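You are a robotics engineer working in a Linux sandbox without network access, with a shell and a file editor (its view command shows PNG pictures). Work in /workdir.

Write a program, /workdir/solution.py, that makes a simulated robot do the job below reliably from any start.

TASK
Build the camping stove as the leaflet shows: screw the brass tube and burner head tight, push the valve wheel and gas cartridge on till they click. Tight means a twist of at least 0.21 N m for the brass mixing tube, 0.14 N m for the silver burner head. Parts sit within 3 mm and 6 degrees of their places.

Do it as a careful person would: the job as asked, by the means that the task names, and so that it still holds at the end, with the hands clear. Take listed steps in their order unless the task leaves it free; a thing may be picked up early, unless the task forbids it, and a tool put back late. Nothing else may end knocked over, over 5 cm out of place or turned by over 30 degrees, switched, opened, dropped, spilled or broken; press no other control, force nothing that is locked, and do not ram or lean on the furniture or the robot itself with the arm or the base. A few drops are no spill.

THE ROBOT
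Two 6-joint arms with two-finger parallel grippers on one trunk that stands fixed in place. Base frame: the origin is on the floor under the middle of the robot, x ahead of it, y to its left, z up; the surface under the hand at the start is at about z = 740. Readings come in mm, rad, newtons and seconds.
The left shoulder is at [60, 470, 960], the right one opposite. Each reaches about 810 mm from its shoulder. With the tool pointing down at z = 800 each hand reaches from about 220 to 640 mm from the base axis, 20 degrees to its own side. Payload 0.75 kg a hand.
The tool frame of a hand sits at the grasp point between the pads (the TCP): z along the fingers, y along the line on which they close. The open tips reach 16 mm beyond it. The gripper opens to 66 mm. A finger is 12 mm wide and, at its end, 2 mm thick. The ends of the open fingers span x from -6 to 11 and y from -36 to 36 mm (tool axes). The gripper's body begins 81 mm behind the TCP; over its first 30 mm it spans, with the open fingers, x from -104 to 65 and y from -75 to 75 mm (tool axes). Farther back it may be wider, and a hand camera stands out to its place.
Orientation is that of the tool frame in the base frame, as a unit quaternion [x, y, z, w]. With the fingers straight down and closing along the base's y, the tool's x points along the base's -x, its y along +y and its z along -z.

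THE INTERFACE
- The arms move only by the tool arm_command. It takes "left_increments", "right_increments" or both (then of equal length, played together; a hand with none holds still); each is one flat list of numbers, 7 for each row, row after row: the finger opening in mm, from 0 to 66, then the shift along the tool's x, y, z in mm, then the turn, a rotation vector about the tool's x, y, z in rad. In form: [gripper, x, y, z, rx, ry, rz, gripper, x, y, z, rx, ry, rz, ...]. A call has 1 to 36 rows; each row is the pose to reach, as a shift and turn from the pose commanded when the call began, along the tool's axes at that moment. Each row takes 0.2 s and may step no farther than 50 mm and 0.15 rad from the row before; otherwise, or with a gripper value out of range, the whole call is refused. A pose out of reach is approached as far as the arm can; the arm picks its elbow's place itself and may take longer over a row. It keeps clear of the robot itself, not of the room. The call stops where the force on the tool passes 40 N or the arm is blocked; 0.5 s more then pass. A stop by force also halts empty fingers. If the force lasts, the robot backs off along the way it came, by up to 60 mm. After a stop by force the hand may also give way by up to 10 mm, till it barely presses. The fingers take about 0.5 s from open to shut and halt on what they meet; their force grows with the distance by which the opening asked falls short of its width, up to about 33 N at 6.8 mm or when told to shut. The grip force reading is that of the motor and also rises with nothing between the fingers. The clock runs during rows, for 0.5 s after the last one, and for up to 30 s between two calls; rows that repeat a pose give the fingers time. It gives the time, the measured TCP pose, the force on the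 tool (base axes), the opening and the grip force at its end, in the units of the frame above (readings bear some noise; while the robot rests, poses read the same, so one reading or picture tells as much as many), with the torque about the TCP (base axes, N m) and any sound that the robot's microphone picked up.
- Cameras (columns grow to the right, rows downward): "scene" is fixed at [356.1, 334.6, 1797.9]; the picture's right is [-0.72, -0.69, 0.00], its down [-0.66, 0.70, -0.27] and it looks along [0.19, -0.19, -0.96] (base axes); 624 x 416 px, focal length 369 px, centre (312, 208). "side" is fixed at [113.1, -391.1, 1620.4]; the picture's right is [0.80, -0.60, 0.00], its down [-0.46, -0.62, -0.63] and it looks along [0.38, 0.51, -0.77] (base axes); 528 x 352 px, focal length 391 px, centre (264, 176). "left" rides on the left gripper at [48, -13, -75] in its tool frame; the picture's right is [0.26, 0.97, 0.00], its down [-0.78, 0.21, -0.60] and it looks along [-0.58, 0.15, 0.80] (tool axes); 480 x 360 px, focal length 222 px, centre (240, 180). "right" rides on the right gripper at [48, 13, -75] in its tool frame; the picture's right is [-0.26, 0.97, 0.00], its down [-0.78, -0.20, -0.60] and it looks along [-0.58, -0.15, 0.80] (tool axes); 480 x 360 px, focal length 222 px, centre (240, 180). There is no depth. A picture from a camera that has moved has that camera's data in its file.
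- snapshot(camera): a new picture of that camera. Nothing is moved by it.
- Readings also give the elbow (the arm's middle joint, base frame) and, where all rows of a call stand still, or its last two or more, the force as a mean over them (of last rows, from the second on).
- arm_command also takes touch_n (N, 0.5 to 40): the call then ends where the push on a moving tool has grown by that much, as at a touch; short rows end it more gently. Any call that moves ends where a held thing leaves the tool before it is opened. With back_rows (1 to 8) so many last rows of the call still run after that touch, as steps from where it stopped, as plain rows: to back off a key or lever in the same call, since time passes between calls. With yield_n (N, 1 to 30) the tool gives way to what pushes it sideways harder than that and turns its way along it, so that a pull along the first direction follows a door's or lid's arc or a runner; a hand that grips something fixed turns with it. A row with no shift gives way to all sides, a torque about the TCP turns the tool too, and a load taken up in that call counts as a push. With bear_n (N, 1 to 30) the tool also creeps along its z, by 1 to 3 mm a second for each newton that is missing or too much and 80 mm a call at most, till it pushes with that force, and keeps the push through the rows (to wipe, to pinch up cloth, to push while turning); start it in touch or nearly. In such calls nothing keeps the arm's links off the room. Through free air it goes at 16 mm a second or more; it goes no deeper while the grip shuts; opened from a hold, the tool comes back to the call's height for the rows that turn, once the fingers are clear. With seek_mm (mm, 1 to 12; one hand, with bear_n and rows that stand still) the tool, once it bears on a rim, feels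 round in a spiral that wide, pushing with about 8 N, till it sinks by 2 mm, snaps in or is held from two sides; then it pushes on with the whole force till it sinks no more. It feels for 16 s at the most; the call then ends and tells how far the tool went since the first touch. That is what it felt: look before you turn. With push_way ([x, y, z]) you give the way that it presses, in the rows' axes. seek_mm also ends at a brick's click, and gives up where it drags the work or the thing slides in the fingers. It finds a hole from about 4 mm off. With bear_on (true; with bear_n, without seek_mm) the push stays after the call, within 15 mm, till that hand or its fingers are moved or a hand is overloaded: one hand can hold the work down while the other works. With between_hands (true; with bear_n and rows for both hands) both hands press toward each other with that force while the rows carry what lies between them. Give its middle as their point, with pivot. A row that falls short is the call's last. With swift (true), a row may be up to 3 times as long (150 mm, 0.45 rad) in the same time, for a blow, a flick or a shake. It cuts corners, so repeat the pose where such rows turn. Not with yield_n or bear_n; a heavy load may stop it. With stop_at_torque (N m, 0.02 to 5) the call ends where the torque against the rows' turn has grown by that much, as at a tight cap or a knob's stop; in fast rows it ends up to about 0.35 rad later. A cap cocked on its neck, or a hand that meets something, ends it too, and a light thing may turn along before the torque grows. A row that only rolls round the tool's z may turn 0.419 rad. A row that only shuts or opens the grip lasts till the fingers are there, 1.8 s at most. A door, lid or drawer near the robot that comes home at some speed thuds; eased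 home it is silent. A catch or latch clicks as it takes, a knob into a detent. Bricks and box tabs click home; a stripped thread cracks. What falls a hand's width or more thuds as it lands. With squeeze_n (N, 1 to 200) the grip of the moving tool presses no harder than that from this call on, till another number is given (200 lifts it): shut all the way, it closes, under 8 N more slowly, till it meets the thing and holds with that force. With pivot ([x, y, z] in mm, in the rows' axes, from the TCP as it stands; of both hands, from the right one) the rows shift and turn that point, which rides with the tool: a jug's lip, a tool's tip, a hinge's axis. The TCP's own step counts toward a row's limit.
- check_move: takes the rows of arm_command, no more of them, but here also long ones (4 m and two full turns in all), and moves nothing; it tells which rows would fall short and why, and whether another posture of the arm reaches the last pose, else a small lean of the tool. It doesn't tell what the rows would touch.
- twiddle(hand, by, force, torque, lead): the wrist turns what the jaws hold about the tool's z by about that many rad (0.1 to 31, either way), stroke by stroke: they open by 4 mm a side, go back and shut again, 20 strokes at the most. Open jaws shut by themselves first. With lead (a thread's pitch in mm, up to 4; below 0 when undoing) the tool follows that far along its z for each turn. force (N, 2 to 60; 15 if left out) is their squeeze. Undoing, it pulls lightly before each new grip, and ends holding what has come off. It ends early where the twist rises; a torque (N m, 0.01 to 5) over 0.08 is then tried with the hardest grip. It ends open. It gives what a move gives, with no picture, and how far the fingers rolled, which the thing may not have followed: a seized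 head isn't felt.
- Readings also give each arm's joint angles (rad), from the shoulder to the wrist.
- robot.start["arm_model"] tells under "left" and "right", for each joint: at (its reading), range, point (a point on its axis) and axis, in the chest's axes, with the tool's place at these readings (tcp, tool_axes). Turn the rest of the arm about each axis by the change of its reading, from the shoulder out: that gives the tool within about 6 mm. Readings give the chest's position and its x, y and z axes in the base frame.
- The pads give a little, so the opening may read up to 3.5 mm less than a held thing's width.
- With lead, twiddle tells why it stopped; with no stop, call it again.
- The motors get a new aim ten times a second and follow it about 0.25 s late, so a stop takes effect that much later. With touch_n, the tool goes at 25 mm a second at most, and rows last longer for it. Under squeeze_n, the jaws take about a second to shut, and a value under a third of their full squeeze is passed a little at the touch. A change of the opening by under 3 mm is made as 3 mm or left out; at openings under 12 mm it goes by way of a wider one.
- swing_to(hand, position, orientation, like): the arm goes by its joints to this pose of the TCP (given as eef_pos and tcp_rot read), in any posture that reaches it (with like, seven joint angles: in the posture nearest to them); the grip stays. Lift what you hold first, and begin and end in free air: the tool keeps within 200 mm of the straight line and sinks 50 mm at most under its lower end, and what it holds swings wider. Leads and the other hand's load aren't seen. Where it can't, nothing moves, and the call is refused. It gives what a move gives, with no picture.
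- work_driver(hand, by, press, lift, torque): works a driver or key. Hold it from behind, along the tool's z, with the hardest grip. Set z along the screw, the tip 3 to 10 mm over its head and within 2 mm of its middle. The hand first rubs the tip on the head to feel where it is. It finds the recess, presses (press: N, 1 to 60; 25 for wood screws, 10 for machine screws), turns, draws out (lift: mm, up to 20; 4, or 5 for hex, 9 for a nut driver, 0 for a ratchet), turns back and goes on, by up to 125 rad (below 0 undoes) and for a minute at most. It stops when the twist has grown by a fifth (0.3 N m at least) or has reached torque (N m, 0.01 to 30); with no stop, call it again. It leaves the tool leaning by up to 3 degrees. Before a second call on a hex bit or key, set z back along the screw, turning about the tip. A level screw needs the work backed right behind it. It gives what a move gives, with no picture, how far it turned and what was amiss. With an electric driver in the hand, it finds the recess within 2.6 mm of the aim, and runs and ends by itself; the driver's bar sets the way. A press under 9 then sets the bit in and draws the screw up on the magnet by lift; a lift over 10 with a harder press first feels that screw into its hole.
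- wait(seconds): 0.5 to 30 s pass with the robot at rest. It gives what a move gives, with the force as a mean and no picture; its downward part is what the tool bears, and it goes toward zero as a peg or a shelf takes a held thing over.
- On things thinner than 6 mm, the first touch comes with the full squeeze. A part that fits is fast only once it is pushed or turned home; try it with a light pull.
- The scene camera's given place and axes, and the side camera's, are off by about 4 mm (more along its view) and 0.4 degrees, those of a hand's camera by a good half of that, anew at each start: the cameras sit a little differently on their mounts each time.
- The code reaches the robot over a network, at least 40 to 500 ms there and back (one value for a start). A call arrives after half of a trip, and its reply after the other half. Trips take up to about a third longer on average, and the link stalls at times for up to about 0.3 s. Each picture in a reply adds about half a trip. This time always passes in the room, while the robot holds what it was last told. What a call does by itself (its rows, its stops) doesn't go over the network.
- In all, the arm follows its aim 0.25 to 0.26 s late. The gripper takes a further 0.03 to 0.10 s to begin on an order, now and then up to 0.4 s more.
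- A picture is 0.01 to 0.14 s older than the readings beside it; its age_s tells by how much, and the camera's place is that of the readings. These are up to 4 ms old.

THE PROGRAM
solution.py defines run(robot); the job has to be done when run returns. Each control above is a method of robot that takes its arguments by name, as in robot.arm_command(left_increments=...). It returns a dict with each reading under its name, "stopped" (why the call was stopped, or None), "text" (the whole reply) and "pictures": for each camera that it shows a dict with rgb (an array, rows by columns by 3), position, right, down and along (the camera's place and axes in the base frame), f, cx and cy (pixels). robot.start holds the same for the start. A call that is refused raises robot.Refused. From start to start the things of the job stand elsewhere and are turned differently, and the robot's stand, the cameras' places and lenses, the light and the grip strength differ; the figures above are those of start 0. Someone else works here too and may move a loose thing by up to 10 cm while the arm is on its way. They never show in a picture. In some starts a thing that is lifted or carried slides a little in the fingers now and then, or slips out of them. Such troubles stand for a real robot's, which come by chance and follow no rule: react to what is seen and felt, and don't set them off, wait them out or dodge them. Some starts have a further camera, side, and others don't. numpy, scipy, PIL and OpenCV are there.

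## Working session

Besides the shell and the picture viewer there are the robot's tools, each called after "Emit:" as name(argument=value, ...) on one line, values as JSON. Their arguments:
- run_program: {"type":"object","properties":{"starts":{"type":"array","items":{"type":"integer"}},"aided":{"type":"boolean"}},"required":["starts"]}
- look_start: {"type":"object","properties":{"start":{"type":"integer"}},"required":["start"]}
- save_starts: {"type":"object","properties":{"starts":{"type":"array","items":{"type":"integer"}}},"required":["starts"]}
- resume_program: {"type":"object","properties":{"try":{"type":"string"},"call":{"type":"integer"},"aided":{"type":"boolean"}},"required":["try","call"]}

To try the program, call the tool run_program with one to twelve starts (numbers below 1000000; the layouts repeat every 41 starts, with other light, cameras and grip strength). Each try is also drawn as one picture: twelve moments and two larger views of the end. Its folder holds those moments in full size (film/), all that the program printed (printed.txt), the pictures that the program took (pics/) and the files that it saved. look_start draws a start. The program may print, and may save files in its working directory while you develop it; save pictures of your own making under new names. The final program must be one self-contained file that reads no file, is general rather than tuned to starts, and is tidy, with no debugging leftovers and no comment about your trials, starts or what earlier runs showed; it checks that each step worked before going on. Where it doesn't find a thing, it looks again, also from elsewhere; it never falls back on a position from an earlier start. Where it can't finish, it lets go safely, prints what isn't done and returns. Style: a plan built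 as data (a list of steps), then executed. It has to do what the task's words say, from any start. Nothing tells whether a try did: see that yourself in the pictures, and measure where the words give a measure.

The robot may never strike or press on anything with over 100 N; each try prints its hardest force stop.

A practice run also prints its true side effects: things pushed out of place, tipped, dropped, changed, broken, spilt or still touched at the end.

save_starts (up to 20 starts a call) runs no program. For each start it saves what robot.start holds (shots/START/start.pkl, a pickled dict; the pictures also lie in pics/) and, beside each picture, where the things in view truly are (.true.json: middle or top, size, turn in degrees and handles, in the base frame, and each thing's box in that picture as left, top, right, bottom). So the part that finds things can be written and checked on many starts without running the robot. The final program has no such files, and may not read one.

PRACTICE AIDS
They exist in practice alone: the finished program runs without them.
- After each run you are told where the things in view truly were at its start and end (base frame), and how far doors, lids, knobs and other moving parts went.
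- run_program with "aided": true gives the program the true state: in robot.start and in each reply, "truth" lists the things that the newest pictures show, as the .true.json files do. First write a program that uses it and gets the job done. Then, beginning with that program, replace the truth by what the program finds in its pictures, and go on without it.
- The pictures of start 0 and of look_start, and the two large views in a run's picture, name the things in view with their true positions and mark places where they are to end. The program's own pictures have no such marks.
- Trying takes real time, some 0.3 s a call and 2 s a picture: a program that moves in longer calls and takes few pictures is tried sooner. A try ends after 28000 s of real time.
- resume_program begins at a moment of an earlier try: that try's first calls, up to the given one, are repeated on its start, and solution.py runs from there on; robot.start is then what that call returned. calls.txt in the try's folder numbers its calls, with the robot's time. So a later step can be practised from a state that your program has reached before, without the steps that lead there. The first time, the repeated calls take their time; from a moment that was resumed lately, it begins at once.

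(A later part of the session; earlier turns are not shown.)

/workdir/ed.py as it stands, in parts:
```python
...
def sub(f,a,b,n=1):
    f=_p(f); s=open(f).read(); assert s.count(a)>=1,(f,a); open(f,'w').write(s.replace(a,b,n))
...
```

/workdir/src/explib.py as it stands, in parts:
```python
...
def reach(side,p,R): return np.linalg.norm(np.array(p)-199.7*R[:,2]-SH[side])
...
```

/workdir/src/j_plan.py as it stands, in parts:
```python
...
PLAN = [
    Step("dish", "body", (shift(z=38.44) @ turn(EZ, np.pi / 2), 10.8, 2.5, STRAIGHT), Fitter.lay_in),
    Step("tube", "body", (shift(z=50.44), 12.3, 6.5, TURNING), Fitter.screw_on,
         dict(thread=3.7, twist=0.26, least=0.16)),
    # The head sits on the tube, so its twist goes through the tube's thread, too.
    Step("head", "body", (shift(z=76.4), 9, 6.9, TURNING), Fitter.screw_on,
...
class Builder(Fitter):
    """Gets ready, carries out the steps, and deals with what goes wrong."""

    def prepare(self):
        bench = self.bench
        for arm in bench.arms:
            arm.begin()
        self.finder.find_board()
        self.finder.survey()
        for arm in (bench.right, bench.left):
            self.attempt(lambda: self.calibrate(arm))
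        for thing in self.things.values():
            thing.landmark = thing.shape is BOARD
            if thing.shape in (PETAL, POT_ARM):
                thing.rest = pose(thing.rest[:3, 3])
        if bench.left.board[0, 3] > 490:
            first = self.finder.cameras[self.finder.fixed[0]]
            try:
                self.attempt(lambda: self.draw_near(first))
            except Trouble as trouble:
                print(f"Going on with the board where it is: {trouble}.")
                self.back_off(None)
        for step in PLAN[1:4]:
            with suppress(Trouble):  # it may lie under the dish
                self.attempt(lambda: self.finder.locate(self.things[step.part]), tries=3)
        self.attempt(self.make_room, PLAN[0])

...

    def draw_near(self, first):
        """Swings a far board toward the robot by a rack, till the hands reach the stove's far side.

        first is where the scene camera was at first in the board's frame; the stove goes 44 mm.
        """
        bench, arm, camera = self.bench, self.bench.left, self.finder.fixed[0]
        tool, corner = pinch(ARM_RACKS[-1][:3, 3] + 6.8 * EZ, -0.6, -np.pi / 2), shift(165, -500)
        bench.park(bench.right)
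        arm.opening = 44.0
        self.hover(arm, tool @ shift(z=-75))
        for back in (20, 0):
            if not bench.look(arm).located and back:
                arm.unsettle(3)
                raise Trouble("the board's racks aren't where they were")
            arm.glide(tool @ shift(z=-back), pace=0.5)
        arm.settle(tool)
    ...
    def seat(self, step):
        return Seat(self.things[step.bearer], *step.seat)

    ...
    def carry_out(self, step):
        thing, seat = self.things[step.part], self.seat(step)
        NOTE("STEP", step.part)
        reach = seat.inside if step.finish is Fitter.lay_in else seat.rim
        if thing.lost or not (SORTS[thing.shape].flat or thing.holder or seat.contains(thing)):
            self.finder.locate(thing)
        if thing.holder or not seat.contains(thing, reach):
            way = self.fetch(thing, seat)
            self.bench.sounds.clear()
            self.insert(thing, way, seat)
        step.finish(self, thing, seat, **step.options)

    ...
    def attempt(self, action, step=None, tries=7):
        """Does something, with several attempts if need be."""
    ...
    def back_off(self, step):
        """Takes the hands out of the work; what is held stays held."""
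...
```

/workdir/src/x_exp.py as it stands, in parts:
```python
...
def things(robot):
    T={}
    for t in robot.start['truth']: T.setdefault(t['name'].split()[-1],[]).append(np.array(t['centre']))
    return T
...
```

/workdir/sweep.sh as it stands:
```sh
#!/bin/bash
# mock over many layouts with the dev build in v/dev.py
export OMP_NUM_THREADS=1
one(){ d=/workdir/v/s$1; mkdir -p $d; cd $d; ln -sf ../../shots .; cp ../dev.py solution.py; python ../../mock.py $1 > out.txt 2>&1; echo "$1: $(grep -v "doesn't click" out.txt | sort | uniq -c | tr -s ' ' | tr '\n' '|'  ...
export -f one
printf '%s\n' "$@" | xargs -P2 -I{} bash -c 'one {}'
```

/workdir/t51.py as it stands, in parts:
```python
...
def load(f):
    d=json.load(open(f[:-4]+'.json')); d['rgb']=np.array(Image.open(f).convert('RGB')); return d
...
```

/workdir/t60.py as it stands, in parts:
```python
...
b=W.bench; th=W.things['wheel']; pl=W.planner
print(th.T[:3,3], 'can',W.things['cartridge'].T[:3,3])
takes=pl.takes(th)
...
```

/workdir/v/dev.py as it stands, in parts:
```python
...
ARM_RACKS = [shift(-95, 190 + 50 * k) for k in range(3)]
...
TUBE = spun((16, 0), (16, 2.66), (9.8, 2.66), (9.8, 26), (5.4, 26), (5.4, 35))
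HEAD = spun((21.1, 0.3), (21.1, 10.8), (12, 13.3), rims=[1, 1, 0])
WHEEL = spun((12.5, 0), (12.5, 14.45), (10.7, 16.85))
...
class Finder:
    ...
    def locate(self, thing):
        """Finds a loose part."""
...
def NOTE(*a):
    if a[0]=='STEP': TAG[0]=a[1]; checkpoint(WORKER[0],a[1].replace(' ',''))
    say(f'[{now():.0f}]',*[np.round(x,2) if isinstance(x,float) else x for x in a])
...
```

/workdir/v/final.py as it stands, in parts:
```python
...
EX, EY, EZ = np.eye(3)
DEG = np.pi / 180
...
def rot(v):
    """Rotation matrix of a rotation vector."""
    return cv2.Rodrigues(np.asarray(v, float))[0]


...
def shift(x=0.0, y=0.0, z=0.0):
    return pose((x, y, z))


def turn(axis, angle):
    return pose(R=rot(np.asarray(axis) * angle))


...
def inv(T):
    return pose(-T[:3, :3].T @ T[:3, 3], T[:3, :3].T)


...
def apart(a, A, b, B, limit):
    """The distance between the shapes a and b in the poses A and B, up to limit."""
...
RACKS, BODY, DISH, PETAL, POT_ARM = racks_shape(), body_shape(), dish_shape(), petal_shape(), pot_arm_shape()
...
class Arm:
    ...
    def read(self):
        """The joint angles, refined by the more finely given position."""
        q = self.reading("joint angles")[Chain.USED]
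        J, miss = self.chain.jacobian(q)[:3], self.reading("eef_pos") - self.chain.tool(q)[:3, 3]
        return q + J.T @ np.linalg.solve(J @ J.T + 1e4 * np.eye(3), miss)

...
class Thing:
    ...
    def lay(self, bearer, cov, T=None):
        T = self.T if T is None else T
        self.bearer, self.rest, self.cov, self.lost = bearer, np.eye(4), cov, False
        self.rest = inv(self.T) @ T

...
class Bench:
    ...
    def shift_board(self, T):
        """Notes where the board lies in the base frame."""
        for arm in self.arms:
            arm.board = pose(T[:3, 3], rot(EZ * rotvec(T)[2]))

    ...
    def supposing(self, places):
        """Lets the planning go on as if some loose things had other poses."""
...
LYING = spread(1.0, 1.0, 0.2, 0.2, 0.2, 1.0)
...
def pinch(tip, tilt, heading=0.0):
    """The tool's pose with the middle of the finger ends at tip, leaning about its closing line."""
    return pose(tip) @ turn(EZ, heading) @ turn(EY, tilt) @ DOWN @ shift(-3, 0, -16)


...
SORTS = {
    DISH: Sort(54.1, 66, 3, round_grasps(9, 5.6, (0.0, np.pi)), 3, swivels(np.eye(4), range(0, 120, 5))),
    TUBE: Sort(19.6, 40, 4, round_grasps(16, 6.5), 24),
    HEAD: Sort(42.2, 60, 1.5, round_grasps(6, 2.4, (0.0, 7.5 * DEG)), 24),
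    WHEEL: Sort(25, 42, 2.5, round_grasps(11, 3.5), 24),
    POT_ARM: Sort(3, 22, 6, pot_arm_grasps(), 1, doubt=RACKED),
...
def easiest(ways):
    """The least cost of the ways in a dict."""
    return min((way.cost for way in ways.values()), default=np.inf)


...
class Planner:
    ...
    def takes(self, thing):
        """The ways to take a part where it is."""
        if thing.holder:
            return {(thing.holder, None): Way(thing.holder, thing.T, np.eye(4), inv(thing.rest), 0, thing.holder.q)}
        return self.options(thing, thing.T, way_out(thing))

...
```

```bash
cd /workdir && export OMP_NUM_THREADS=1 && cat > t61.py <<'E'
exec(open('dv.py').read())
class R: pass
def setup(n):
    r=R(); r.start=pickle.load(open(f'shots/{n}/start.pkl','rb'))
    T=json.load(open(f'shots/{n}/pics/000_scene.true.json'))['things']
    tr={t['name'].split()[-1]:t for t in T}
    try:
        for t in json.load(open(f'shots/{n}/pics/000_side.true.json'))['things']: tr.setdefault(t['name'].split()[-1],t)
    except Exception: pass
    W=Builder(r); c=tr['board']['centre']; B=shift(c[0],c[1]+60,755)
    for k in('dish','tube','head','wheel'):
        t=tr[k]; W.things[k].lay(None,LYING,inv(B)@shift(*t['centre'][:2],755)@turn(EZ,(t['yaw']+180)*DEG))
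    if c[0]>490: B=B@shift(165,-500)@turn(EZ,5.15*DEG)@shift(-165,500)
    W.bench.shift_board(B)
    for a in W.bench.arms: a.q=a.parking
    return W,c
if __name__=='__main__':
  for n in map(int,sys.argv[1:]):
    W,c=setup(n); pl=W.planner; built={}; out=[]
    for step in PLAN[:4]:
        th=W.things[step.part]
        now=pl.takes(th)
        with W.bench.supposing(built): later=pl.takes(th)
        f=lambda w:f"{easiest(w):.1f}/{sum(x.cost<12 for x in w.values())}"
        out.append(f"{step.part}({th.T[0,3]:.0f},{th.T[1,3]:.0f}) {f(now)} {f(later)}")
        built[th]=W.seat(step).T
    print(n,round(c[0]),round(c[1]+60),' | '.join(out),flush=True)
E
(python t61.py $(seq 0 2 39) > v/a61.txt 2>&1 &  python t61.py $(seq 1 2 39) > v/b61.txt 2>&1; wait); sort -n v/a61.txt v/b61.txt
```

```text
0 558 150 dish(-31,-409) 0.0/21 0.0/21 | tube(-39,-252) 0.2/12 0.2/12 | head(-20,-172) 1.0/19 1.0/19 | wheel(-148,-288) 0.0/15 0.0/15
1 558 200 dish(-104,-447) 0.0/22 0.0/22 | tube(-158,-240) 0.0/21 0.0/21 | head(-42,-291) 0.3/24 0.3/24 | wheel(18,-231) 1.4/10 1.4/10
2 508 150 dish(-121,-410) 0.0/21 0.0/21 | tube(-147,-125) 0.1/22 0.1/22 | head(-37,-230) 0.1/32 0.1/32 | wheel(49,-283) 0.4/10 0.4/10
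3 508 100 dish(7,-439) 0.0/21 0.0/21 | tube(98,-30) 1.8/5 2.1/2 | head(11,-245) 0.1/20 0.1/20 | wheel(-116,-97) 0.1/22 0.1/22
4 558 150 dish(-19,-462) 0.0/19 0.0/19 | tube(150,-14) 2.9/5 2.9/4 | head(-67,-197) 0.4/33 0.4/33 | wheel(-152,-143) 0.2/22 0.2/22
5 558 200 dish(-5,-505) 0.1/22 0.1/22 | tube(-120,-117) 0.1/21 0.1/21 | head(-62,-166) 0.8/38 0.8/38 | wheel(27,-226) 1.7/10 1.7/10
6 558 200 dish(-37,-429) 0.0/22 0.0/22 | tube(-6,-288) 0.6/10 0.6/10 | head(101,-32) 1.3/6 1.3/2 | wheel(-116,-16) 0.0/15 0.0/15
7 458 50 dish(27,-457) 0.0/22 0.0/22 | tube(16,-180) 0.1/10 0.1/10 | head(-6,-250) 0.0/20 0.0/20 | wheel(-134,-38) 0.1/20 0.1/20
8 508 0 dish(-32,-485) 0.0/22 0.0/22 | tube(-131,-6) 0.1/20 0.1/20 | head(-100,-83) 0.0/36 0.0/38 | wheel(12,-167) 0.1/10 0.1/10
9 558 100 dish(-38,-460) 0.0/22 0.0/22 | tube(26,-253) 0.5/10 0.5/10 | head(-147,-297) 0.0/22 0.0/22 | wheel(-110,-76) 0.5/22 0.5/22
10 458 0 dish(50,-430) 0.0/22 0.0/22 | tube(-141,-346) 0.0/11 0.0/11 | head(-10,-222) 0.0/20 0.0/20 | wheel(-62,-317) 0.0/11 0.0/11
11 508 100 dish(-11,-491) 0.0/22 0.0/22 | tube(38,-183) 0.5/10 0.5/10 | head(-154,-216) 0.0/34 0.0/34 | wheel(-100,-59) 0.2/22 0.2/22
12 458 200 dish(-130,-384) 0.0/22 0.0/22 | tube(-64,-173) 0.2/22 0.2/22 | head(-157,-219) 0.1/42 0.1/44 | wheel(12,-297) 0.2/13 0.2/13
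13 558 200 dish(-13,-423) 0.1/19 0.1/19 | tube(-59,-192) 0.8/19 0.8/19 | head(33,-159) 2.1/9 3.1/7 | wheel(-13,-277) 0.6/10 0.6/11
14 508 100 dish(-114,-421) 0.0/22 0.0/22 | tube(-135,-132) 0.0/22 0.0/22 | head(-154,-289) 0.0/22 0.0/22 | wheel(-21,-230) 0.1/11 0.1/11
15 408 150 dish(23,-426) 0.0/21 0.0/21 | tube(-56,-300) 0.0/15 0.0/15 | head(-89,-82) 0.0/39 0.0/39 | wheel(23,-220) 0.1/17 0.1/17
16 458 0 dish(-112,-445) 0.0/22 0.0/22 | tube(-52,-257) 0.0/11 0.0/11 | head(-144,-84) 0.0/41 0.0/41 | wheel(-154,-326) 0.0/11 0.0/11
17 458 150 dish(-30,-476) 0.0/22 0.0/22 | tube(17,-232) 0.3/15 0.3/15 | head(-135,-49) 0.0/41 0.0/41 | wheel(-112,-135) 0.1/22 0.1/22
18 408 100 dish(-30,-462) 0.0/22 0.0/22 | tube(-134,-5) 0.0/19 0.0/19 | head(-20,-201) 0.0/34 0.0/34 | wheel(-97,-67) 0.0/20 0.0/20
19 458 0 dish(-134,-411) 0.1/22 0.1/22 | tube(-107,-112) 0.0/19 0.0/19 | head(-89,-290) 0.0/22 0.0/22 | wheel(-19,-256) 0.0/10 0.0/10
20 408 50 dish(-93,-382) 0.0/19 0.0/19 | tube(-86,-70) 0.1/17 0.1/17 | head(-71,-254) 0.0/22 0.0/22 | wheel(-126,-211) 0.0/15 0.0/15
21 558 150 dish(30,-448) 0.2/21 0.2/21 | tube(110,-46) 2.5/3 2.9/1 | head(-4,-320) 0.2/20 0.2/20 | wheel(-34,-190) 0.6/16 0.6/16
22 408 100 dish(25,-495) 0.0/22 0.0/22 | tube(-94,-285) 0.0/13 0.0/13 | head(-93,-10) 0.0/25 0.0/25 | wheel(20,-178) 0.1/16 0.1/15
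23 558 200 dish(47,-482) 0.4/16 0.4/16 | tube(-160,-130) 0.1/22 0.1/22 | head(-67,-272) 0.2/30 0.2/30 | wheel(-52,-219) 0.6/18 0.6/18
24 508 150 dish(-13,-453) 0.0/22 0.0/22 | tube(-153,-314) 0.0/15 0.0/15 | head(-114,-3) 0.0/38 0.0/38 | wheel(-108,-95) 0.1/22 0.1/22
25 408 0 dish(-10,-405) 0.0/21 0.0/21 | tube(34,-258) 0.0/10 0.0/10 | head(-107,-18) 0.1/40 0.1/37 | wheel(-51,-254) 0.0/10 0.0/10
26 458 200 dish(48,-451) 0.0/22 0.0/22 | tube(-155,-260) 0.0/21 0.0/21 | head(32,-192) 1.2/30 1.2/30 | wheel(-124,-329) 0.0/19 0.0/19
27 458 0 dish(29,-473) 0.0/22 0.0/22 | tube(-134,-265) 0.0/11 0.0/11 | head(-152,-91) 0.0/42 0.0/42 | wheel(-28,-206) 0.0/11 0.0/11
28 458 100 dish(40,-457) 0.0/21 0.0/21 | tube(-160,-98) 0.1/22 0.1/22 | head(-102,-29) 0.0/40 0.0/42 | wheel(30,-298) 0.0/10 0.0/10
29 458 200 dish(-42,-429) 0.0/22 0.0/22 | tube(41,-241) 0.8/14 0.8/14 | head(-108,-158) 0.1/43 0.1/43 | wheel(-56,-227) 0.2/21 0.2/21
30 458 50 dish(-3,-493) 0.0/22 0.0/22 | tube(2,-190) 0.1/10 0.1/10 | head(88,-23) 32.2/0 40.9/0 | wheel(-50,-269) 0.0/11 0.0/11
31 458 50 dish(-108,-428) 0.0/22 0.0/22 | tube(-44,-267) 0.0/11 0.0/11 | head(-64,-189) 0.0/33 0.0/33 | wheel(-100,-125) 0.0/21 0.0/21
32 508 150 dish(-94,-446) 0.0/22 0.0/22 | tube(17,-242) 0.4/11 0.4/11 | head(-69,-172) 0.2/42 0.2/42 | wheel(-135,-106) 0.1/22 0.1/22
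33 458 100 dish(16,-427) 0.0/22 0.0/22 | tube(-104,-309) 0.0/11 0.0/11 | head(-156,-58) 0.0/42 0.0/42 | wheel(129,-97) 4.4/1 inf/0
34 458 150 dish(-106,-430) 0.0/22 0.0/22 | tube(24,-281) 0.1/11 0.1/11 | head(-108,-37) 0.0/38 0.0/38 | wheel(45,-152) 1.3/9 1.3/9
35 458 150 dish(2,-416) 0.0/21 0.0/21 | tube(-4,-194) 0.4/17 0.4/17 | head(97,-95) 1.4/8 1.7/7 | wheel(-93,-212) 0.1/21 0.1/21
36 558 200 dish(-79,-478) 0.0/22 0.0/22 | tube(46,-261) 1.5/7 1.5/7 | head(37,-184) 2.7/13 2.7/11 | wheel(-103,-258) 0.1/18 0.1/18
37 408 150 dish(29,-466) 0.0/22 0.0/22 | tube(93,-70) 0.5/10 0.5/10 | head(-135,-21) 0.0/34 0.0/34 | wheel(-16,-329) 0.0/11 0.0/11
38 458 150 dish(-77,-472) 0.0/21 0.0/21 | tube(-160,-292) 0.0/19 0.0/19 | head(-133,-216) 0.0/41 0.0/41 | wheel(-103,-162) 0.1/22 0.1/22
39 558 50 dish(-60,-427) 0.0/22 0.0/22 | tube(-131,-303) 0.0/11 0.0/11 | head(-102,-85) 0.2/38 0.2/38 | wheel(43,-290) 0.3/10 0.3/10
```

```bash
cd /workdir && export OMP_NUM_THREADS=1 && cat > t62.py <<'E'
import sys
src=open('t61.py').read(); exec(src[:src.index("if __name__")])
def rg(middle, least, headings, tilts):
    grasps = []
    for tilt in np.array(tilts) * DEG:
        height = max(middle - 8 * np.cos(tilt), least + 6 * abs(np.sin(tilt)))
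        for heading in headings:
            tip = rot(EZ * heading) @ [-5 * np.sin(tilt), 0, height]
            grasps.append((pinch(tip, tilt, heading), 6 * tilt ** 2))
    return grasps
n=int(sys.argv[1]); part=sys.argv[2]
W,c=setup(n); pl=W.planner; th=W.things[part]; sort=SORTS[th.shape]
built={}
for step in PLAN[:4]:
    if step.part==part: break
    built[W.things[step.part]]=W.seat(step).T
mid,least={'wheel':(11,3.5),'tube':(16,6.5),'head':(6,2.4)}[part]
base=sort.grasps; fine=rg(mid,least,(0,5*DEG,10*DEG),[-50,-40,-30,-20,-10,0,10,20,30,35,40,45,50,55,60])
B0=W.bench.left.board; B1=B0@shift(165,-500)@turn(EZ,5.15*DEG)@shift(-165,500)
cases=[(base,B0),(fine,B0)]+([(base,B1),(fine,B1)] if c[0]<490 else [])
print(n,part,c)
for y in range(20,-181,-40):
    line=[]
    for g,B in cases:
        sort.grasps=g; W.bench.shift_board(B); row=[]
        for x in (90,110,130,150):
            th.rest=shift(x,y)
            if min(apart(th.shape,shift(x,y,1),o.shape,o.T,10) for o in (W.things['body'],W.things['cartridge']))<6 or apart(th.shape,shift(x,y,1),RACKS,np.eye(4),10)<3: row.append('   - '); continue
            with W.bench.supposing(built): w=pl.takes(th)
            row.append(f'{easiest(w):5.1f}')
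        line.append(' '.join(row))
    print(f'{y:5d}',' | '.join(line),flush=True)
E
(time python t62.py 33 wheel > v/a62.txt 2>&1; python t62.py 21 tube >> v/a62.txt 2>&1) & (python t62.py 30 head > v/b62.txt 2>&1;  python t62.py 39 wheel >> v/b62.txt 2>&1); wait; cat v/a62.txt v/b62.txt
```

```text
33 wheel [458.0, 40.0, 753.0]
   20   1.4   1.3   1.2   1.4 |   1.3   1.2   1.2   1.4 |   0.7   0.5   0.6   0.8 |   0.6   0.5   0.6   0.8
  -20   2.9   1.7   1.6   2.1 |   2.9   1.4   1.6   2.0 |   1.1   1.0   1.0   1.3 |   1.1   0.8   1.0   1.3
  -60  36.2   3.3   2.9   3.3 |  36.2   3.3   2.8   3.0 |   3.1   1.4   1.7   1.9 |   3.0   1.4   1.7   1.9
 -100   2.5  40.6   inf  39.8 |   2.5  38.1  40.2  39.8 |   1.7   2.4   2.7   2.8 |   1.6   2.2   2.7   2.8
 -140    -     -     -    inf |    -     -     -    inf |    -     -     -    inf |    -     -     -    inf
 -180    -     -     -     -  |    -     -     -     -  |    -     -     -     -  |    -     -     -     - 
21 tube [558.0, 90.0, 753.0]
   20   2.0   1.5   1.6   2.0 |   1.9   1.5   1.5   2.0
  -20   2.3   3.5   2.3   3.2 |   2.3   3.5   2.3   2.9
  -60   3.7  29.3   inf   4.7 |   3.6  29.3   5.7   4.7
 -100   inf   inf   inf   inf |   inf   inf   inf   inf
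 -140    -     -     -    inf |    -     -     -    inf
 -180    -     -     -     -  |    -     -     -     - 
30 head [458.0, -10.0, 753.0]
   20    -    2.3   1.9   2.3 |    -    2.3   1.9   2.3 |    -    1.1   1.1   1.3 |    -    1.1   1.1   1.3
  -20    -    inf   3.2   3.0 |    -   39.5   3.2   3.0 |    -    1.7   1.6   2.0 |    -    1.7   1.6   2.0
  -60    -    2.9  26.7   3.8 |    -    2.9   3.0   3.8 |    -    1.7   1.9   2.5 |    -    1.6   1.9   2.5
 -100   3.4  37.9   inf  26.8 |   2.6  37.4   inf  35.4 |   1.1   1.6   1.8   3.1 |   1.1   1.6   1.9   3.1
 -140    -     -     -     -  |    -     -     -     -  |    -     -     -     -  |    -     -     -     - 
 -180    -     -     -     -  |    -     -     -     -  |    -     -     -     -  |    -     -     -     - 
39 wheel [558.0, -10.0, 753.0]
   20   inf   inf  29.0   inf |   inf   inf  28.9   inf
  -20   inf   inf   inf   inf |   inf   inf   inf   inf
  -60   inf   inf   inf   inf |   inf   inf   inf   inf
 -100   3.6   inf   inf   inf |   3.0  41.6   inf   inf
 -140    -     -     -    inf |    -     -     -    inf
 -180    -     -     -     -  |    -     -     -     - 
real	1m2.791s
user	1m1.667s
sys	0m0.044s
```

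```bash
cd /workdir && cat src/h_find.py && cat src/x_dev.py src/e14.py src/e19.py src/e22.py mk.sh mkfinal.py
```

```text
# ---------------------------------------------------------------- finding things
STOVE = Shape(2.5).add(BOARD).add(BODY)
TONES = np.array([[1 / 3, 2, 0], [1 / 3, -2, -2], [1 / 3, 0, 2]], np.float32)  # brightness, redness, blueness

# How a part shows from afar: the radius of its core and of a ring of bare board round it, its height,
# and by how much the core's tones differ from the ring's, on a log scale: when dull, and when it glints.
LOOKS = {
    DISH: (50, 76, 8, (-1.05, 0.25, 0.24), (-0.5, 0.25, 0.24)),
    TUBE: (10, 23, 10, (-0.4, 0.68, -1.25), (0.25, 0.2, -0.15)),
    HEAD: (15, 28, 10, (0.25, 0.24, 0.14), (0.6, 0.24, 0.14)),
    WHEEL: (9, 20, 12, (-0.55, 0.22, 0.2), (0.15, 0.22, 0.2)),
    CARTRIDGE: (26, 70, 50, (0, -0.5, 0.85), (0.1, -0.3, 0.5)),
    PETAL: (16, 42, 2, (-0.1, 0.6, -1.0), (0.3, 0.3, -0.3)),
    POT_ARM: (6, 24, 2, (0.2, 0.2, 0.14), (0.6, 0.2, 0.14)),
}


def lattice(x, y, z, step):
    """Points that fill the given spans of x and y, at one height."""
    grid = np.mgrid[x[0]:x[1] + step / 2:step, y[0]:y[1] + step / 2:step, z:z + 1]
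    return grid[..., 0].transpose(1, 2, 0).astype(float)


def scan(picture, camera, shape, turns, spots):
    """Tries a shape on each spot in each turn; gives the best pose of each turn, the best of all first."""
    back, spots, found = inv(camera), spots.reshape(-1, 3), []
    for S in turns:
        fit = Fit(picture, shape, back @ pose(spots.mean(0)) @ S, np.eye(6))
        points, tangents = (values[::1 + fit.count // 400] for values in fit.visible())
        if len(points):
            pixels = picture.project(put(back, put(S, points) + spots[:, None]))
            score = picture.evidence(pixels.transpose(1, 2, 0), fit.linear(points, tangents)[1], 1.5).mean(0)
            found.append((score.max(), pose(spots[score.argmax()]) @ S))
    return [T for _, T in sorted(found, key=lambda pair: -pair[0])]


def mistaken(fit, shape):
    """Whether another of the small round parts fits the picture better than this one, at about the same spot."""
    small = TUBE, HEAD, WHEEL
    rivals = (Fit(fit.picture, other, fit.T, spread(5, 5, 0.3, 0.5, 0.5, 0.01), fit.screens).search().refine()
              for other in small if other is not shape)
    return shape in small and any(rival.count > 30 and rival.support > fit.support + 0.05 for rival in rivals)


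class Finder:
    """Finds the board and the loose parts: roughly with the fixed cameras, exactly with a hand's."""

    def __init__(self, bench):
        self.bench, self.robot = bench, bench.robot
        self.fixed = [name for name in ("scene", "side") if name in self.robot.start["pictures"]]
        self.cameras = {}

    def arms(self, picture):
        """The arms, roughly, in the axes of a picture's camera."""
        shape, cube = Shape(), 50 * np.array(list(itertools.product((-1, 1), repeat=3)))
        for arm in self.bench.arms:
            frames = [inv(picture.given) @ F for F in arm.chain.frames(arm.q)]
            shape.add(hand_shape(66, 10), frames[6])
            for a, b in ((0, 2), (2, 4)):
                shape.block(frames[a][:3, 3] + cube, frames[b][:3, 3] + cube)
        return shape

    def fit_board(self, picture, T, doubt):
        """The camera's pose in the board's frame, from a guess of the board's pose in the camera; or None."""
        fit = Fit(picture, STOVE, T, doubt, [(self.arms(picture), np.eye(4), 5)]).search().refine()
        TRACE("board", None, fit)
        return inv(fit.T) if fit.support > 0.42 and fit.count > 150 else None

    def find_board(self):
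        """Looks for the board with one camera after another."""
        turns = [turn(EZ, yaw * DEG) for yaw in range(-20, 21, 2)]
        for name in self.fixed * 2 + ["left", "right"]:
            picture = self.bench.picture(name) if name in self.fixed else Picture(self.robot.start["pictures"][name])
            T = scan(picture, picture.given, STOVE, turns, lattice((300, 700), (-200, 400), 755, 8))[0]
            camera = self.fit_board(picture, inv(picture.given) @ T, spread(6, 6, 6, 0.5, 0.5, 1.2))
            if camera is not None:
                return self.bench.shift_board(picture.given @ inv(camera))
        raise Trouble("the board with the stove isn't to be seen")

    def overview(self, name, slid=3.0):
        """A fixed camera's picture and its pose in the board's frame; the board may have slid by some mm."""
        picture = self.bench.picture(name)
        if name in self.cameras:
            T, doubt = inv(self.cameras[name]), spread(slid, slid, 0.3, 0.03, 0.03, 0.15 * slid)
        else:
            T, doubt = inv(picture.given) @ self.bench.left.board, spread(9, 9, 8, 0.6, 0.6, 0.8)
        camera = self.fit_board(picture, T, doubt)
        self.cameras[name] = inv(T) if camera is None else camera
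        return picture, self.cameras[name]

    def blobs(self, picture, camera, thing):
        """The spots on and round the board that look like a part, each as (score, point)."""
        core, outer, height, dull, glinting = LOOKS[thing.shape]
        grid = lattice((-230 - outer, 230 + outer), (-570 - outer, 450 + outer), height, 2)
        pixels = picture.project(put(inv(camera), grid))
        image = np.log(picture.sample(pixels) + 8) @ TONES
        disc = cv2.getStructuringElement(cv2.MORPH_ELLIPSE, (core // 2 * 2 + 1,) * 2).astype(np.float32)
        middle, soft = cv2.filter2D(image, -1, disc / disc.sum()), cv2.GaussianBlur(image, (0, 0), 1)
        contrasts = [middle - np.roll(soft, step, (0, 1)) for step in np.rint(ring(outer / 2, 16)[:, :2]).astype(int)]
        score = 0
        for tones, odds in zip(np.linspace(dull, glinting, 4, dtype=np.float32), (1, 0.9, 0.8, 0.7)):
            slack = np.float32([0.25, 0.05, 0.05]) + 0.25 * np.abs(tones)
            likeness = [np.exp(-0.5 * (((contrast - tones) / slack) ** 2).sum(2)) for contrast in contrasts]
            score = np.maximum(score, odds * np.mean(likeness, 0))
        score = cv2.GaussianBlur(score * ((pixels > 0) & (pixels < picture.size)).all(2), (0, 0), 1 + core / 8)
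        peaks = (score == cv2.dilate(score, np.ones((15, 15), np.uint8))) & (score > 0.12)
        peaks &= (np.abs(grid[..., :2] + [0, 60]) <= [230, 510]).all(2)
        points = grid[peaks]
        hidden = self.arms(picture).hides(np.zeros(3), put(inv(camera), points), 5)
        for other in self.bench.things.values():
            if other is not thing and not other.lost and other.shape is not TABLE and other.bearer is None:
                back = inv(other.T)
                shape = RACKS if other.shape is BOARD else other.shape
                hidden |= shape.hides(put(back, camera[:3, 3]), put(back, points), 3)
        return list(zip(score[peaks][~hidden], points[~hidden] * [1, 1, 0]))

    def spots(self, thing, views):
        """Where a part seems to lie by some pictures, the likeliest spot first."""
        blobs, spots = [blob for view in views for blob in self.blobs(*view, thing)], []
        votes = [(sum(score for score, other in blobs if np.linalg.norm(other - point) < 15) + own, point)
                 for own, point in blobs]
        for _, point in sorted(votes, key=lambda vote: -vote[0]):
            if all(np.linalg.norm(point - other) > 20 for other in spots):
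                spots.append(point)
        NOTE("spots", thing.name, *[np.r_[p[:2], v] for v, p in sorted(votes, key=lambda vote: -vote[0])[:4]])
        return spots

    def survey(self):
        """Sees with the fixed cameras where the loose round parts lie; gives the views."""
        for arm in self.bench.arms:
            self.bench.park(arm)
        views, dish = [self.overview(name) for name in self.fixed], self.bench.things["dish"]
        for thing in self.bench.things.values():
            if thing.shape in (DISH, TUBE, HEAD, WHEEL) and thing.bearer is None:
                spots = self.spots(thing, views)
                covered = thing is not dish and np.linalg.norm(thing.spot - dish.spot) < 60
                moved = not covered and all(np.linalg.norm(spot - thing.spot) > 25 for spot in spots)
                if spots and (thing.lost or moved):
                    thing.lay(None, spread(4, 4, 0.3, 0.2, 0.2, 1), pose(spots[0]))
        return views

    def close_look(self, point, distance):
        """Looks down at a point, in plain sight, with a free hand's camera; gives the arm and the picture."""
        bench = self.bench
        arms = sorted((arm for arm in bench.arms if not arm.held), key=lambda arm: arm.distance(point))
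        others = [(thing.shape, inv(thing.T)) for thing in bench.things.values()
                  if thing.shape not in (TABLE, BOARD) and np.linalg.norm(thing.spot - point) > 20]
        for farther, arm, tilt, heading in itertools.product(
                (0, 40, 80, 130), arms, (-0.4, -0.2, 0, 0.2, 0.4, 0.7), (0, 0.5, -0.5, 1, -1)):
            q = bench.viewpoint(arm, point, arm.bearing(point) + heading, tilt, distance + farther, row=120)
            if q is None or not arm.chain.easy(q):
                continue
            eye = (arm.tool(q) @ arm.seat())[:3, 3]
            if not any(shape.hides(put(back, eye), put(back, [point + 8 * EZ]))[0] for shape, back in others):
                bench.park(bench.other(arm))
                arm.opening = 66.0
                bench.travel(arm, q)
                return arm, bench.look(arm)
        return None, None

    def inspect(self, thing, spot, again=True):
        """Looks from close by whether a part lies about at a spot, and notes its pose if it does."""
        bench, sort, size = self.bench, SORTS[thing.shape], thing.shape.ball[1]
        before = [] if thing.lost else [thing.T]
        thing.lay(None, thing.cov, pose(spot) @ sort.rests[0])
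        arm, picture = self.close_look(spot, 150 + 1.2 * size)
        if arm is None:
            return False
        reach = 14 + 0.55 * size
        fit, edge = None, max(abs(spot[0]) - 165, abs(spot[1] + 60) - 440) > -35
        # At the board's edge, a part may hang over it, or lie on the table; the dish may lie propped up.
        for height, tilt in [(0, 0)] + [(0, 8), (-15, 0)] * int(edge) + [(10, 12)] * (thing.shape is DISH):
            spots = spot + lattice((-reach, reach), (-reach, reach), height, 2 + size // 40)
            doubt = spread(1 + tilt / 4, 1 + tilt / 4, 0.2 + 0.05 * tilt ** 2, tilt, tilt, 3)
            best = max((bench.fit(arm, picture, thing, T, sort.doubt + carried(doubt, pose(R=T[:3, :3])))
                        for T in scan(picture, arm.camera(), thing.shape, sort.rests, spots)[:4] + before),
                       key=lambda fit: fit.merit, default=None)
            TRACE(thing.name, arm, best) if best else None
            if best and best.count > 30 and best.support > (fit.support + 0.07 if fit else 0.42):
                fit = best
        if fit is None or mistaken(fit, thing.shape):
            return False
        thing.lay(None, fit.cov, arm.camera() @ fit.T)
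        # What was off the middle of the view is looked at once more.
        return not again or np.linalg.norm(thing.spot - spot) < 25 or self.inspect(thing, thing.spot, False)

    def guesses(self, thing):
        """Spots at which to look for a part: by the fixed cameras, then by the hands' cameras."""
        last = [thing.spot] if thing.T[2, 3] > -100 else []
        self.survey()
        yield from [thing.spot] * int(thing.T[2, 3] > -100)
        yield from self.spots(thing, self.survey())[:3] + last
        for y, x in itertools.product((-150, -400, 100, 300), (-70, 50)):
            arm, picture = self.close_look(np.array([x, y, 0.0]), 330)
            if arm:
                yield from self.spots(thing, [(picture, arm.camera())])[:2]

    def locate(self, thing):
        """Finds a loose part."""
        for spot in self.guesses(thing):
            if self.inspect(thing, spot):
                return
        thing.lay(None, FIRM, shift(z=-500))
        thing.lost = True
        raise Trouble(f"the {thing.name} isn't to be found")


import pickle, time, traceback, builtins
_NF=[]
def say(*a):
    if not _NF: _NF.append(open('notes.txt','w'))
    builtins.print(*a,file=_NF[0],flush=True)
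LOG=[]; VERB=[1]; TAG=['']; BENCH=[None]; CLOCK=dict(calls=0.,pics=0.)
np.set_printoptions(precision=2,suppress=True,linewidth=170)
def TRACE(tag,arm,fit):
    say(f'  {arm.side[0] if arm else "-"} {tag} n{fit.count} sup{fit.support:.2f} z{fit.surprise:.1f}',np.r_[fit.x[:3],fit.x[3:]/DEG] if tag!='look' else (lambda g:np.r_[g[:3],g[3:]/DEG])(gap(inv(fit.start),inv(fit.T))),f'#{len(LOG)-hasattr(fit.picture,"rec")}')
    p=fit.picture; B=BENCH[0]
    if not hasattr(p,'rec'):
        p.rec=dict(rgb=p.rgb,f=p.f,fits=[],tag=TAG[0],given=p.given,t=now(),side=None); LOG.append(p.rec)
    if arm: p.rec.update(side=arm.side,q=arm.q,gap=arm.gap,cam=arm.camera(),tool=arm.tool(),otool=B.other(arm).tool(),ogap=B.other(arm).gap,things={n:t.T for n,t in B.things.items()},error=arm.error)
    p.rec['fits'].append((tag,fit.T,fit.linear(*fit.visible())[0].astype(np.float32) if fit.count>0 else np.zeros((0,2)),fit.support))
def now(): return max(x.reply["time_s"] for x in BENCH[0].arms)
def NOTE(*a):
    if a[0]=='STEP': TAG[0]=a[1]; checkpoint(WORKER[0],a[1].replace(' ',''))
    say(f'[{now():.0f}]',*[np.round(x,2) if isinstance(x,float) else x for x in a])
def PEEK(W,arm,what):
    if TAG[0]!='cartridge': return
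    B=W.bench; p=B.picture(arm.side); t=B.things['cartridge']; b=B.things['body']; seat=Seat(b,*PLAN[-1].seat)
    f=B.fit(arm,p,t,cov=spread(2,3,2,3,2,.01)); g=B.fit(arm,p,b,cov=spread(1,1,2,2,1,1)); TRACE('peek',arm,f); TRACE('peekbody',arm,g)
    NOTE('peek',what,'can',gap(seat.T,arm.camera()@f.T)[:5]*[1,1,1,57,57],'body',gap(np.eye(4),arm.camera()@g.T)*[1,1,1,57,57,57],'gap',arm.gap,arm.reading('gripper_force'),'tool',arm.tool()[:3,3])
class Counted:
    def __init__(s,r): s._r=r; s.n=0; s.start=r.start; s.Refused=r.Refused
    def __getattr__(s,k):
        f=getattr(s._r,k)
        def g(*a,**kw):
            t=time.monotonic(); out=f(*a,**kw); s.n+=1; CLOCK['pics' if k=='snapshot' else 'calls']+=time.monotonic()-t
            o=[l for l in out.get('text','').split('\n') if not l.startswith(('left_','right_','chest','time')) and 'joints allow' not in l and 'stops so far' not in l and l.strip()] if k!='snapshot' else []
            if o: say(f'  !! call {s.n} {k} t={out.get("time_s")}',o)
            return out
        return g
def _ids(): return {k:v for k,v in globals().items() if isinstance(v,(Shape,type))}
DONE=set(); WORKER=[None]
def checkpoint(W,name):
    while name in DONE: name+='+'
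    DONE.add(name); ids={id(v):k for k,v in _ids().items()}; ids[id(W.robot)]='ROBOT'
    class P(pickle.Pickler):
        def persistent_id(s,o): return ids.get(id(o))
    P(open(f'ck_{name}.pkl','wb')).dump((W,W.robot.n)); say('CHECKPOINT',name,'call',W.robot.n)
def resume(robot,run,name):
    import glob
    ids=_ids(); ids['ROBOT']=robot
    class U(pickle.Unpickler):
        def persistent_load(s,k): return ids[k]
    W,n=U(open(glob.glob(f'/workdir/runs/{run}*/ck_{name}.pkl')[0],'rb')).load(); robot.n=n; BENCH[0]=W.bench; WORKER[0]=W
    return W
_init=Carrier.__init__
def _i(s,r): _init(s,r); BENCH[0]=s.bench; WORKER[0]=s
Carrier.__init__=_i
SENT=[]; _send=Arm.send
def _s(s,aims,**k):
    try: _send(s,aims,**k)
    finally: SENT.append(dict(tag=TAG[0],side=s.side,q=s.q,aim=aims[-1],F=s.reading('wrist_force'),M=s.reading('moment'),held=s.held and s.held.name,stop=s.reply['stopped'],t=s.reply['time_s'],hold=s.holding(s.q),band=s.lag[:,1].copy()))
Arm.send=_s
final_run=run
def run(robot):
    R=Counted(robot); t0=time.monotonic()
    try: main(R)
    except Exception as e: say(traceback.format_exc()); print('CRASH',repr(e)[:200])
    pickle.dump(LOG,open('log.pkl','wb')); pickle.dump(SENT,open('sent.pkl','wb'))
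    say('real',time.monotonic()-t0,'cpu',time.process_time(),CLOCK,'calls',R.n,'pics',len(LOG))
main=final_run
def main(robot):
    Builder.make_room=lambda s:None
    loc=Finder.locate; Finder.locate=lambda s,t:None
    W=Builder(robot); B=W.bench; W.prepare(); Finder.locate=loc
    step=PLAN[-1]; th=W.things['cartridge']
    W.attempt(lambda:W.carry_out(step),step)
    NOTE('AGAIN'); seat=W.seat(step)
    try:
        W.hold(th)
        for F in (4,8,14,18,22,26,30):
            if W.push(th,seat,F)[1]>5: break
            if F in (18,30): PEEK(W,th.holder,'hard')
        W.plug_in(th,seat)
    except Trouble as t: NOTE('TROUBLE',t)
    W.clear_away()
def main(robot):
    W=resume(robot,RUN,'held'); B=W.bench; TAG[0]='cartridge'
    step=PLAN[-1]; th=W.things['cartridge']; seat=W.seat(step); arm=th.holder
    W.attempt(lambda:W.carry_out(step),step)
    W.clear_away()
RUN='047_start651'
#!/bin/bash
cd /workdir; cat src/a_geom.py src/b_vis.py src/c_kin.py src/d_things.py src/e_arm.py src/f_bench.py $(ls src/[g-k]_*.py 2>/dev/null) src/x_dev.py src/$1.py > solution.py; python -c "exec(open('solution.py').read())"
"""builds the tidy solution.py: no dev hooks"""
import glob,re,sys
head='''"""Builds the camping stove as its leaflet shows.

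The parts are found by fitting their edges to the cameras' pictures. The same pictures teach each arm how its
readings err. PLAN, near the end, lists the leaflet's steps; run carries them out and checks each of them.
"""
'''
s=head+''.join(open(f).read() for f in sorted(glob.glob('/workdir/src/[a-k]_*.py')))
s=''.join(l for l in s.splitlines(True) if not re.match(r'\s*(NOTE|TRACE|PEEK)\(',l))
assert not re.search(r'NOTE|TRACE|PEEK|pickle|open\(',s)
compile(s,'solution.py','exec')
open(sys.argv[1] if len(sys.argv)>1 else '/workdir/solution.py','w').write(s)
```

```bash
cd /workdir && export OMP_NUM_THREADS=1 && cat > p1.py <<'E'
from ed import *
f='src/j_plan.py'
sub(f,'''    """Gets ready, carries out the steps, and deals with what goes wrong."""

''','''    """Gets ready, carries out the steps, and deals with what goes wrong."""

    CORNER = shift(165, -500)  # about which the board swings when it is pulled by its racks
    drawn = False  # whether that has been done

''')
sub(f,'''            first = self.finder.cameras[self.finder.fixed[0]]
            try:
                self.attempt(lambda: self.draw_near(first))
            except Trouble as trouble:
                print(f"Going on with the board where it is: {trouble}.")
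                self.back_off(None)
''','''            self.draw_near()
''')
sub(f,'''self.attempt(lambda: self.finder.locate(self.things[step.part]), tries=3)''','''self.attempt(lambda: self.find(self.things[step.part]), tries=3)''')
sub(f,'''    def draw_near(self, first):
        """Swings a far board toward the robot by a rack, till the hands reach the stove's far side.

        first is where the scene camera was at first in the board's frame; the stove goes 44 mm.
        """
        bench, arm, camera = self.bench, self.bench.left, self.finder.fixed[0]
        tool, corner = pinch(ARM_RACKS[-1][:3, 3] + 6.8 * EZ, -0.6, -np.pi / 2), shift(165, -500)
''','''    def find(self, thing):
        """Looks for a loose part; draws the board near if a small one is hard to get at and that would help."""
        self.finder.locate(thing)
        if thing.shape in (TUBE, HEAD, WHEEL) and not self.drawn:
            board, now = self.bench.left.board, easiest(self.planner.takes(thing))
            self.bench.shift_board(board @ self.CORNER @ turn(EZ, 5 * DEG) @ inv(self.CORNER))
            then = easiest(self.planner.takes(thing))
            self.bench.shift_board(board)
            NOTE("ease", thing.name, now, then)
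            if now > max(3.5, then + 1):
                self.draw_near()
                self.finder.locate(thing)

    def draw_near(self):
        """Brings the stove's far side within the hands' reach."""
        self.drawn, first = True, self.finder.cameras[self.finder.fixed[0]]
        try:
            self.attempt(lambda: self.swing_board(first))
        except Trouble as trouble:
            print(f"Going on with the board where it is: {trouble}.")
            self.back_off(None)

    def swing_board(self, first):
        """Swings the board toward the robot by a rack, till the stove has gone 44 mm.

        first is where the scene camera was at first in the board's frame.
        """
        bench, arm, camera = self.bench, self.bench.left, self.finder.fixed[0]
        tool, corner = pinch(ARM_RACKS[-1][:3, 3] + 6.8 * EZ, -0.6, -np.pi / 2), self.CORNER
''')
sub(f,'''            self.finder.locate(thing)
        if thing.holder or not seat''','''            self.find(thing)
        if thing.holder or not seat''')
E
cat ed.py; python p1.py && ./mk.sh e14 && cp solution.py v/dev.py && python mkfinal.py && python lint.py solution.py; ./sweep.sh 33 30 35 37; grep -h "ease\|aside\|pull" v/s33/notes.txt v/s30/notes.txt | cut -c1-150 | head -60
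```

```text
def _p(f): return '/workdir/src/'+f+('' if f.endswith('.py') else '.py')
def sub(f,a,b,n=1):
    f=_p(f); s=open(f).read(); assert s.count(a)>=1,(f,a); open(f,'w').write(s.replace(a,b,n))
def between(f,a,b,new):
    f=_p(f); s=open(f).read(); i=s.index(a); j=s.index(b,i) if b else len(s); open(f,'w').write(s[:i]+new+s[j:])
30:  1 The stove is built.| 1 start 30 calls 390 pics 125 robot s 1230 cpu 86|
33:  1 The stove is built.| 1 start 33 calls 435 pics 136 robot s 1266 cpu 88|
37:  1 The stove is built.| 1 start 37 calls 367 pics 123 robot s 1082 cpu 68|
35:  1 The stove is built.| 1 start 35 calls 402 pics 126 robot s 1253 cpu 73|
[251] aside wheel 8.12 [-135. -130.]
[265] aside head 32.83 [-135.  -20.]Traceback (most recent call last):
  File "/workdir/p1.py", line 3, in <module>
    sub(f,'''    """Gets ready, carries out the steps, and deals with what goes wrong."""
    ~~~^^^^^^^^^^^^^^^^^^^^^^^^^^^^^^^^^^^^^^^^^^^^^^^^^^^^^^^^^^^^^^^^^^^^^^^^^^^^^^^^^^
    
    
    ...<4 lines>...
    
    
    ''')
    ^^^^
  File "/workdir/ed.py", line 3, in sub
    f=_p(f); s=open(f).read(); assert s.count(a)>=1,(f,a); open(f,'w').write(s.replace(a,b,n))
               ~~~~^^^
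FileNotFoundError: [Errno 2] No such file or directory: '/workdir/src/src/j_plan.py'
```

```bash
cd /workdir && export OMP_NUM_THREADS=1 && sed -i "s#f='src/j_plan.py'#f='j_plan'#" p1.py && python p1.py && ./mk.sh e14 && cp solution.py v/dev.py && python mkfinal.py && python lint.py solution.py; ./sweep.sh 33 30 35 37; grep -h "ease\|aside\|pull\|direct\|STEP" v/s33/notes.txt | cut -c1-150 | head -70;  grep -h "ease\|aside\|pull" v/s30/notes.txt | cut -c1-150 | head -20
```

```text
30:  1 The stove is built.| 1 start 30 calls 423 pics 129 robot s 1297 cpu 88|
33:  1 The stove is built.| 1 start 33 calls 424 pics 131 robot s 1289 cpu 88|
37:  1 The stove is built.| 1 start 37 calls 354 pics 122 robot s 1056 cpu 82|
35:  1 The stove is built.| 1 start 35 calls 401 pics 126 robot s 1252 cpu 85|
[186] ease tube 0.0 0.0
[217] ease head 0.02 0.05
[251] ease wheel 4.38 2.48
[272] pull 3.0 43.28 [ 1.24  0.41 -0.14] [ 0.01  0.02 -0.01 -0.    0.   -0.  ] [ 0.4 -0.7 -0.2] -0.0
[273] pull 1.08 37.36 [-7.21 -2.44  0.82] [ -2.68 -13.28   4.8    0.8   -0.01  -0.28] [ 0.4 -0.7 -0.2] -2.45
[275] pull 0.23 30.99 [-13.6   -4.7    1.56] [ -5.46 -23.72   5.77  -0.34   0.09  -1.21] [ 0.4 -0.7 -0.2] -1.68
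[276] pull -0.15 25.54 [-19.05  -6.69   2.19] [ -8.03 -32.5    7.11  -1.02   0.14  -1.88] [ 0.4 -0.7 -0.2] -1.33
[278] pull -0.31 20.52 [-24.05  -8.59   2.77] [-10.52 -40.52   8.61  -1.49   0.17  -2.43] [ 0.4 -0.7 -0.2] -1.17
[279] pull -0.37 15.69 [-28.85 -10.46   3.32] [-12.99 -48.18  10.2   -1.87   0.18  -2.92] [ 0.4 -0.7 -0.2] -1.08
[281] pull -0.38 10.95 [-33.54 -12.34   3.87] [-15.48 -55.65  11.84  -2.21   0.19  -3.38] [ 0.4 -0.7 -0.2] -1.03
[282] pull -0.37 6.25 [-38.17 -14.25   4.41] [-18.01 -63.03  13.52  -2.53   0.19  -3.84] [ 0.4 -0.7 -0.2] -0.99
[284] pull -0.36 1.57 [-42.76 -16.2    4.95] [-20.58 -70.35  15.25  -2.84   0.19  -4.29] [ 0.4 -0.7 -0.2] -0.96
[309] STEP dish
[329] direct 2.53 stretch 565.07 tilt 30.0 lean 0.0
[344] direct 0.64 stretch 565.07 tilt 29.99 lean 0.0
[369] STEP tube
[388] direct 2.23 stretch 557.86 tilt 30.0 lean 0.0
[402] direct 0.36 stretch 557.88 tilt 30.0 lean 0.0
[459] STEP head
[492] direct 0.05 stretch 535.28 tilt 0.0 lean 0.0
[507] direct 0.0 stretch 535.28 tilt 0.0 lean 0.0
[542] STEP wheel
[569] direct 3.32 stretch 501.13 tilt 30.0 lean 0.0
[603] direct 0.0 stretch 501.11 tilt 30.0 lean 0.0
[677] STEP pot arm 1
[677] direct 0.1 stretch 538.35 tilt 10.0 lean 0.0
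[705] direct 0.01 stretch 538.36 tilt 10.0 lean 0.0
[721] STEP pot arm 2
[721] direct 0.19 stretch 500.73 tilt 0.0 lean 0.0
[753] direct 0.18 stretch 500.73 tilt 0.01 lean 0.0
[769] STEP pot arm 3
[769] direct 0.13 stretch 528.07 tilt 10.0 lean 0.0
[802] direct 0.07 stretch 528.07 tilt 10.0 lean 0.0
[819] STEP petal 1
[819] relay 3.58 direct inf
[886] direct 0.01 stretch 511.88 tilt 30.0 lean 0.0
[902] STEP petal 2
[902] direct 0.32 stretch 559.39 tilt 10.0 lean 0.0
[939] direct 0.25 stretch 559.42 tilt 10.0 lean 0.0
[959] STEP petal 3
[959] direct 0.08 stretch 436.46 tilt 10.0 lean 0.0
[991] direct 0.02 stretch 436.46 tilt 10.0 lean 0.0
[1006] STEP petal 4
[1006] direct 0.1 stretch 409.56 tilt 0.0 lean 0.0
[1033] direct 0.1 stretch 409.57 tilt 0.01 lean 0.0
[1051] STEP petal 5
[1051] direct 0.84 stretch 563.72 tilt 20.0 lean 0.0
[1082] direct 0.39 stretch 563.73 tilt 20.0 lean 0.0
[1105] STEP petal 6
[1105] direct 0.02 stretch 499.87 tilt 0.0 lean 0.0
[1136] direct 0.02 stretch 499.84 tilt 0.01 lean 0.0
[1152] STEP cartridge
[1172] direct 0.44 stretch 448.17 tilt 75.0 lean 0.0
[1185] direct 0.05 stretch 448.16 tilt 75.03 lean 0.0
[1201] STEP cartridge
[1201] direct 0.05 stretch 448.16 tilt 75.03 lean 0.0
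[1215] STEP cartridge
[1215] direct 0.05 stretch 448.16 tilt 75.03 lean 0.0
[1228] STEP cartridge
[1228] direct 0.05 stretch 448.16 tilt 75.03 lean 0.0
[1257] STEP review
[210] ease tube 0.09 0.0
[241] ease head 32.19 1.89
[261] pull 3.0 43.33 [ 1.18  0.39 -0.13] [-0.14 -0.03  0.05 -0.01 -0.02 -0.  ] [ 0.1  0.2 -0.4] 0.04
[262] pull 0.9 36.96 [-7.61 -2.58  0.87] [ -2.65 -13.97   4.98   0.84   0.07  -0.21] [ 0.1  0.2 -0.4] -2.62
[264] pull 0.06 30.63 [-13.96  -4.82   1.6 ] [ -5.43 -24.36   5.85  -0.4    0.14  -1.24] [ 0.1  0.2 -0.4] -1.76
[265] pull -0.26 25.28 [-19.32  -6.79   2.22] [ -7.99 -32.98   7.19  -1.08   0.17  -1.93] [ 0.1  0.2 -0.4] -1.42
[267] pull -0.39 20.31 [-24.26  -8.67   2.79] [-10.48 -40.89   8.7   -1.53   0.18  -2.48] [ 0.1  0.2 -0.4] -1.27
[268] pull -0.44 15.51 [-29.02 -10.53   3.34] [-12.95 -48.49  10.3   -1.9    0.18  -2.97] [ 0.1  0.2 -0.4] -1.19
[270] pull -0.45 10.78 [-33.7  -12.41   3.89] [-15.45 -55.94  11.96  -2.23   0.18  -3.43] [ 0.1  0.2 -0.4] -1.15
[271] pull -0.44 6.07 [-38.34 -14.33   4.43] [-17.99 -63.32  13.66  -2.54   0.19  -3.89] [ 0.1  0.2 -0.4] -1.12
[273] pull -0.43 1.44 [-42.88 -16.25   4.97] [-20.54 -70.56  15.38  -2.84   0.19  -4.33] [ 0.1  0.2 -0.4] -1.09
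[319] aside head 2.49 [-135.  -20.]
```

```bash
cd /workdir && export OMP_NUM_THREADS=1 && cp -r src old/src17 && ./mk.sh e14
```

```text
(no output)
```

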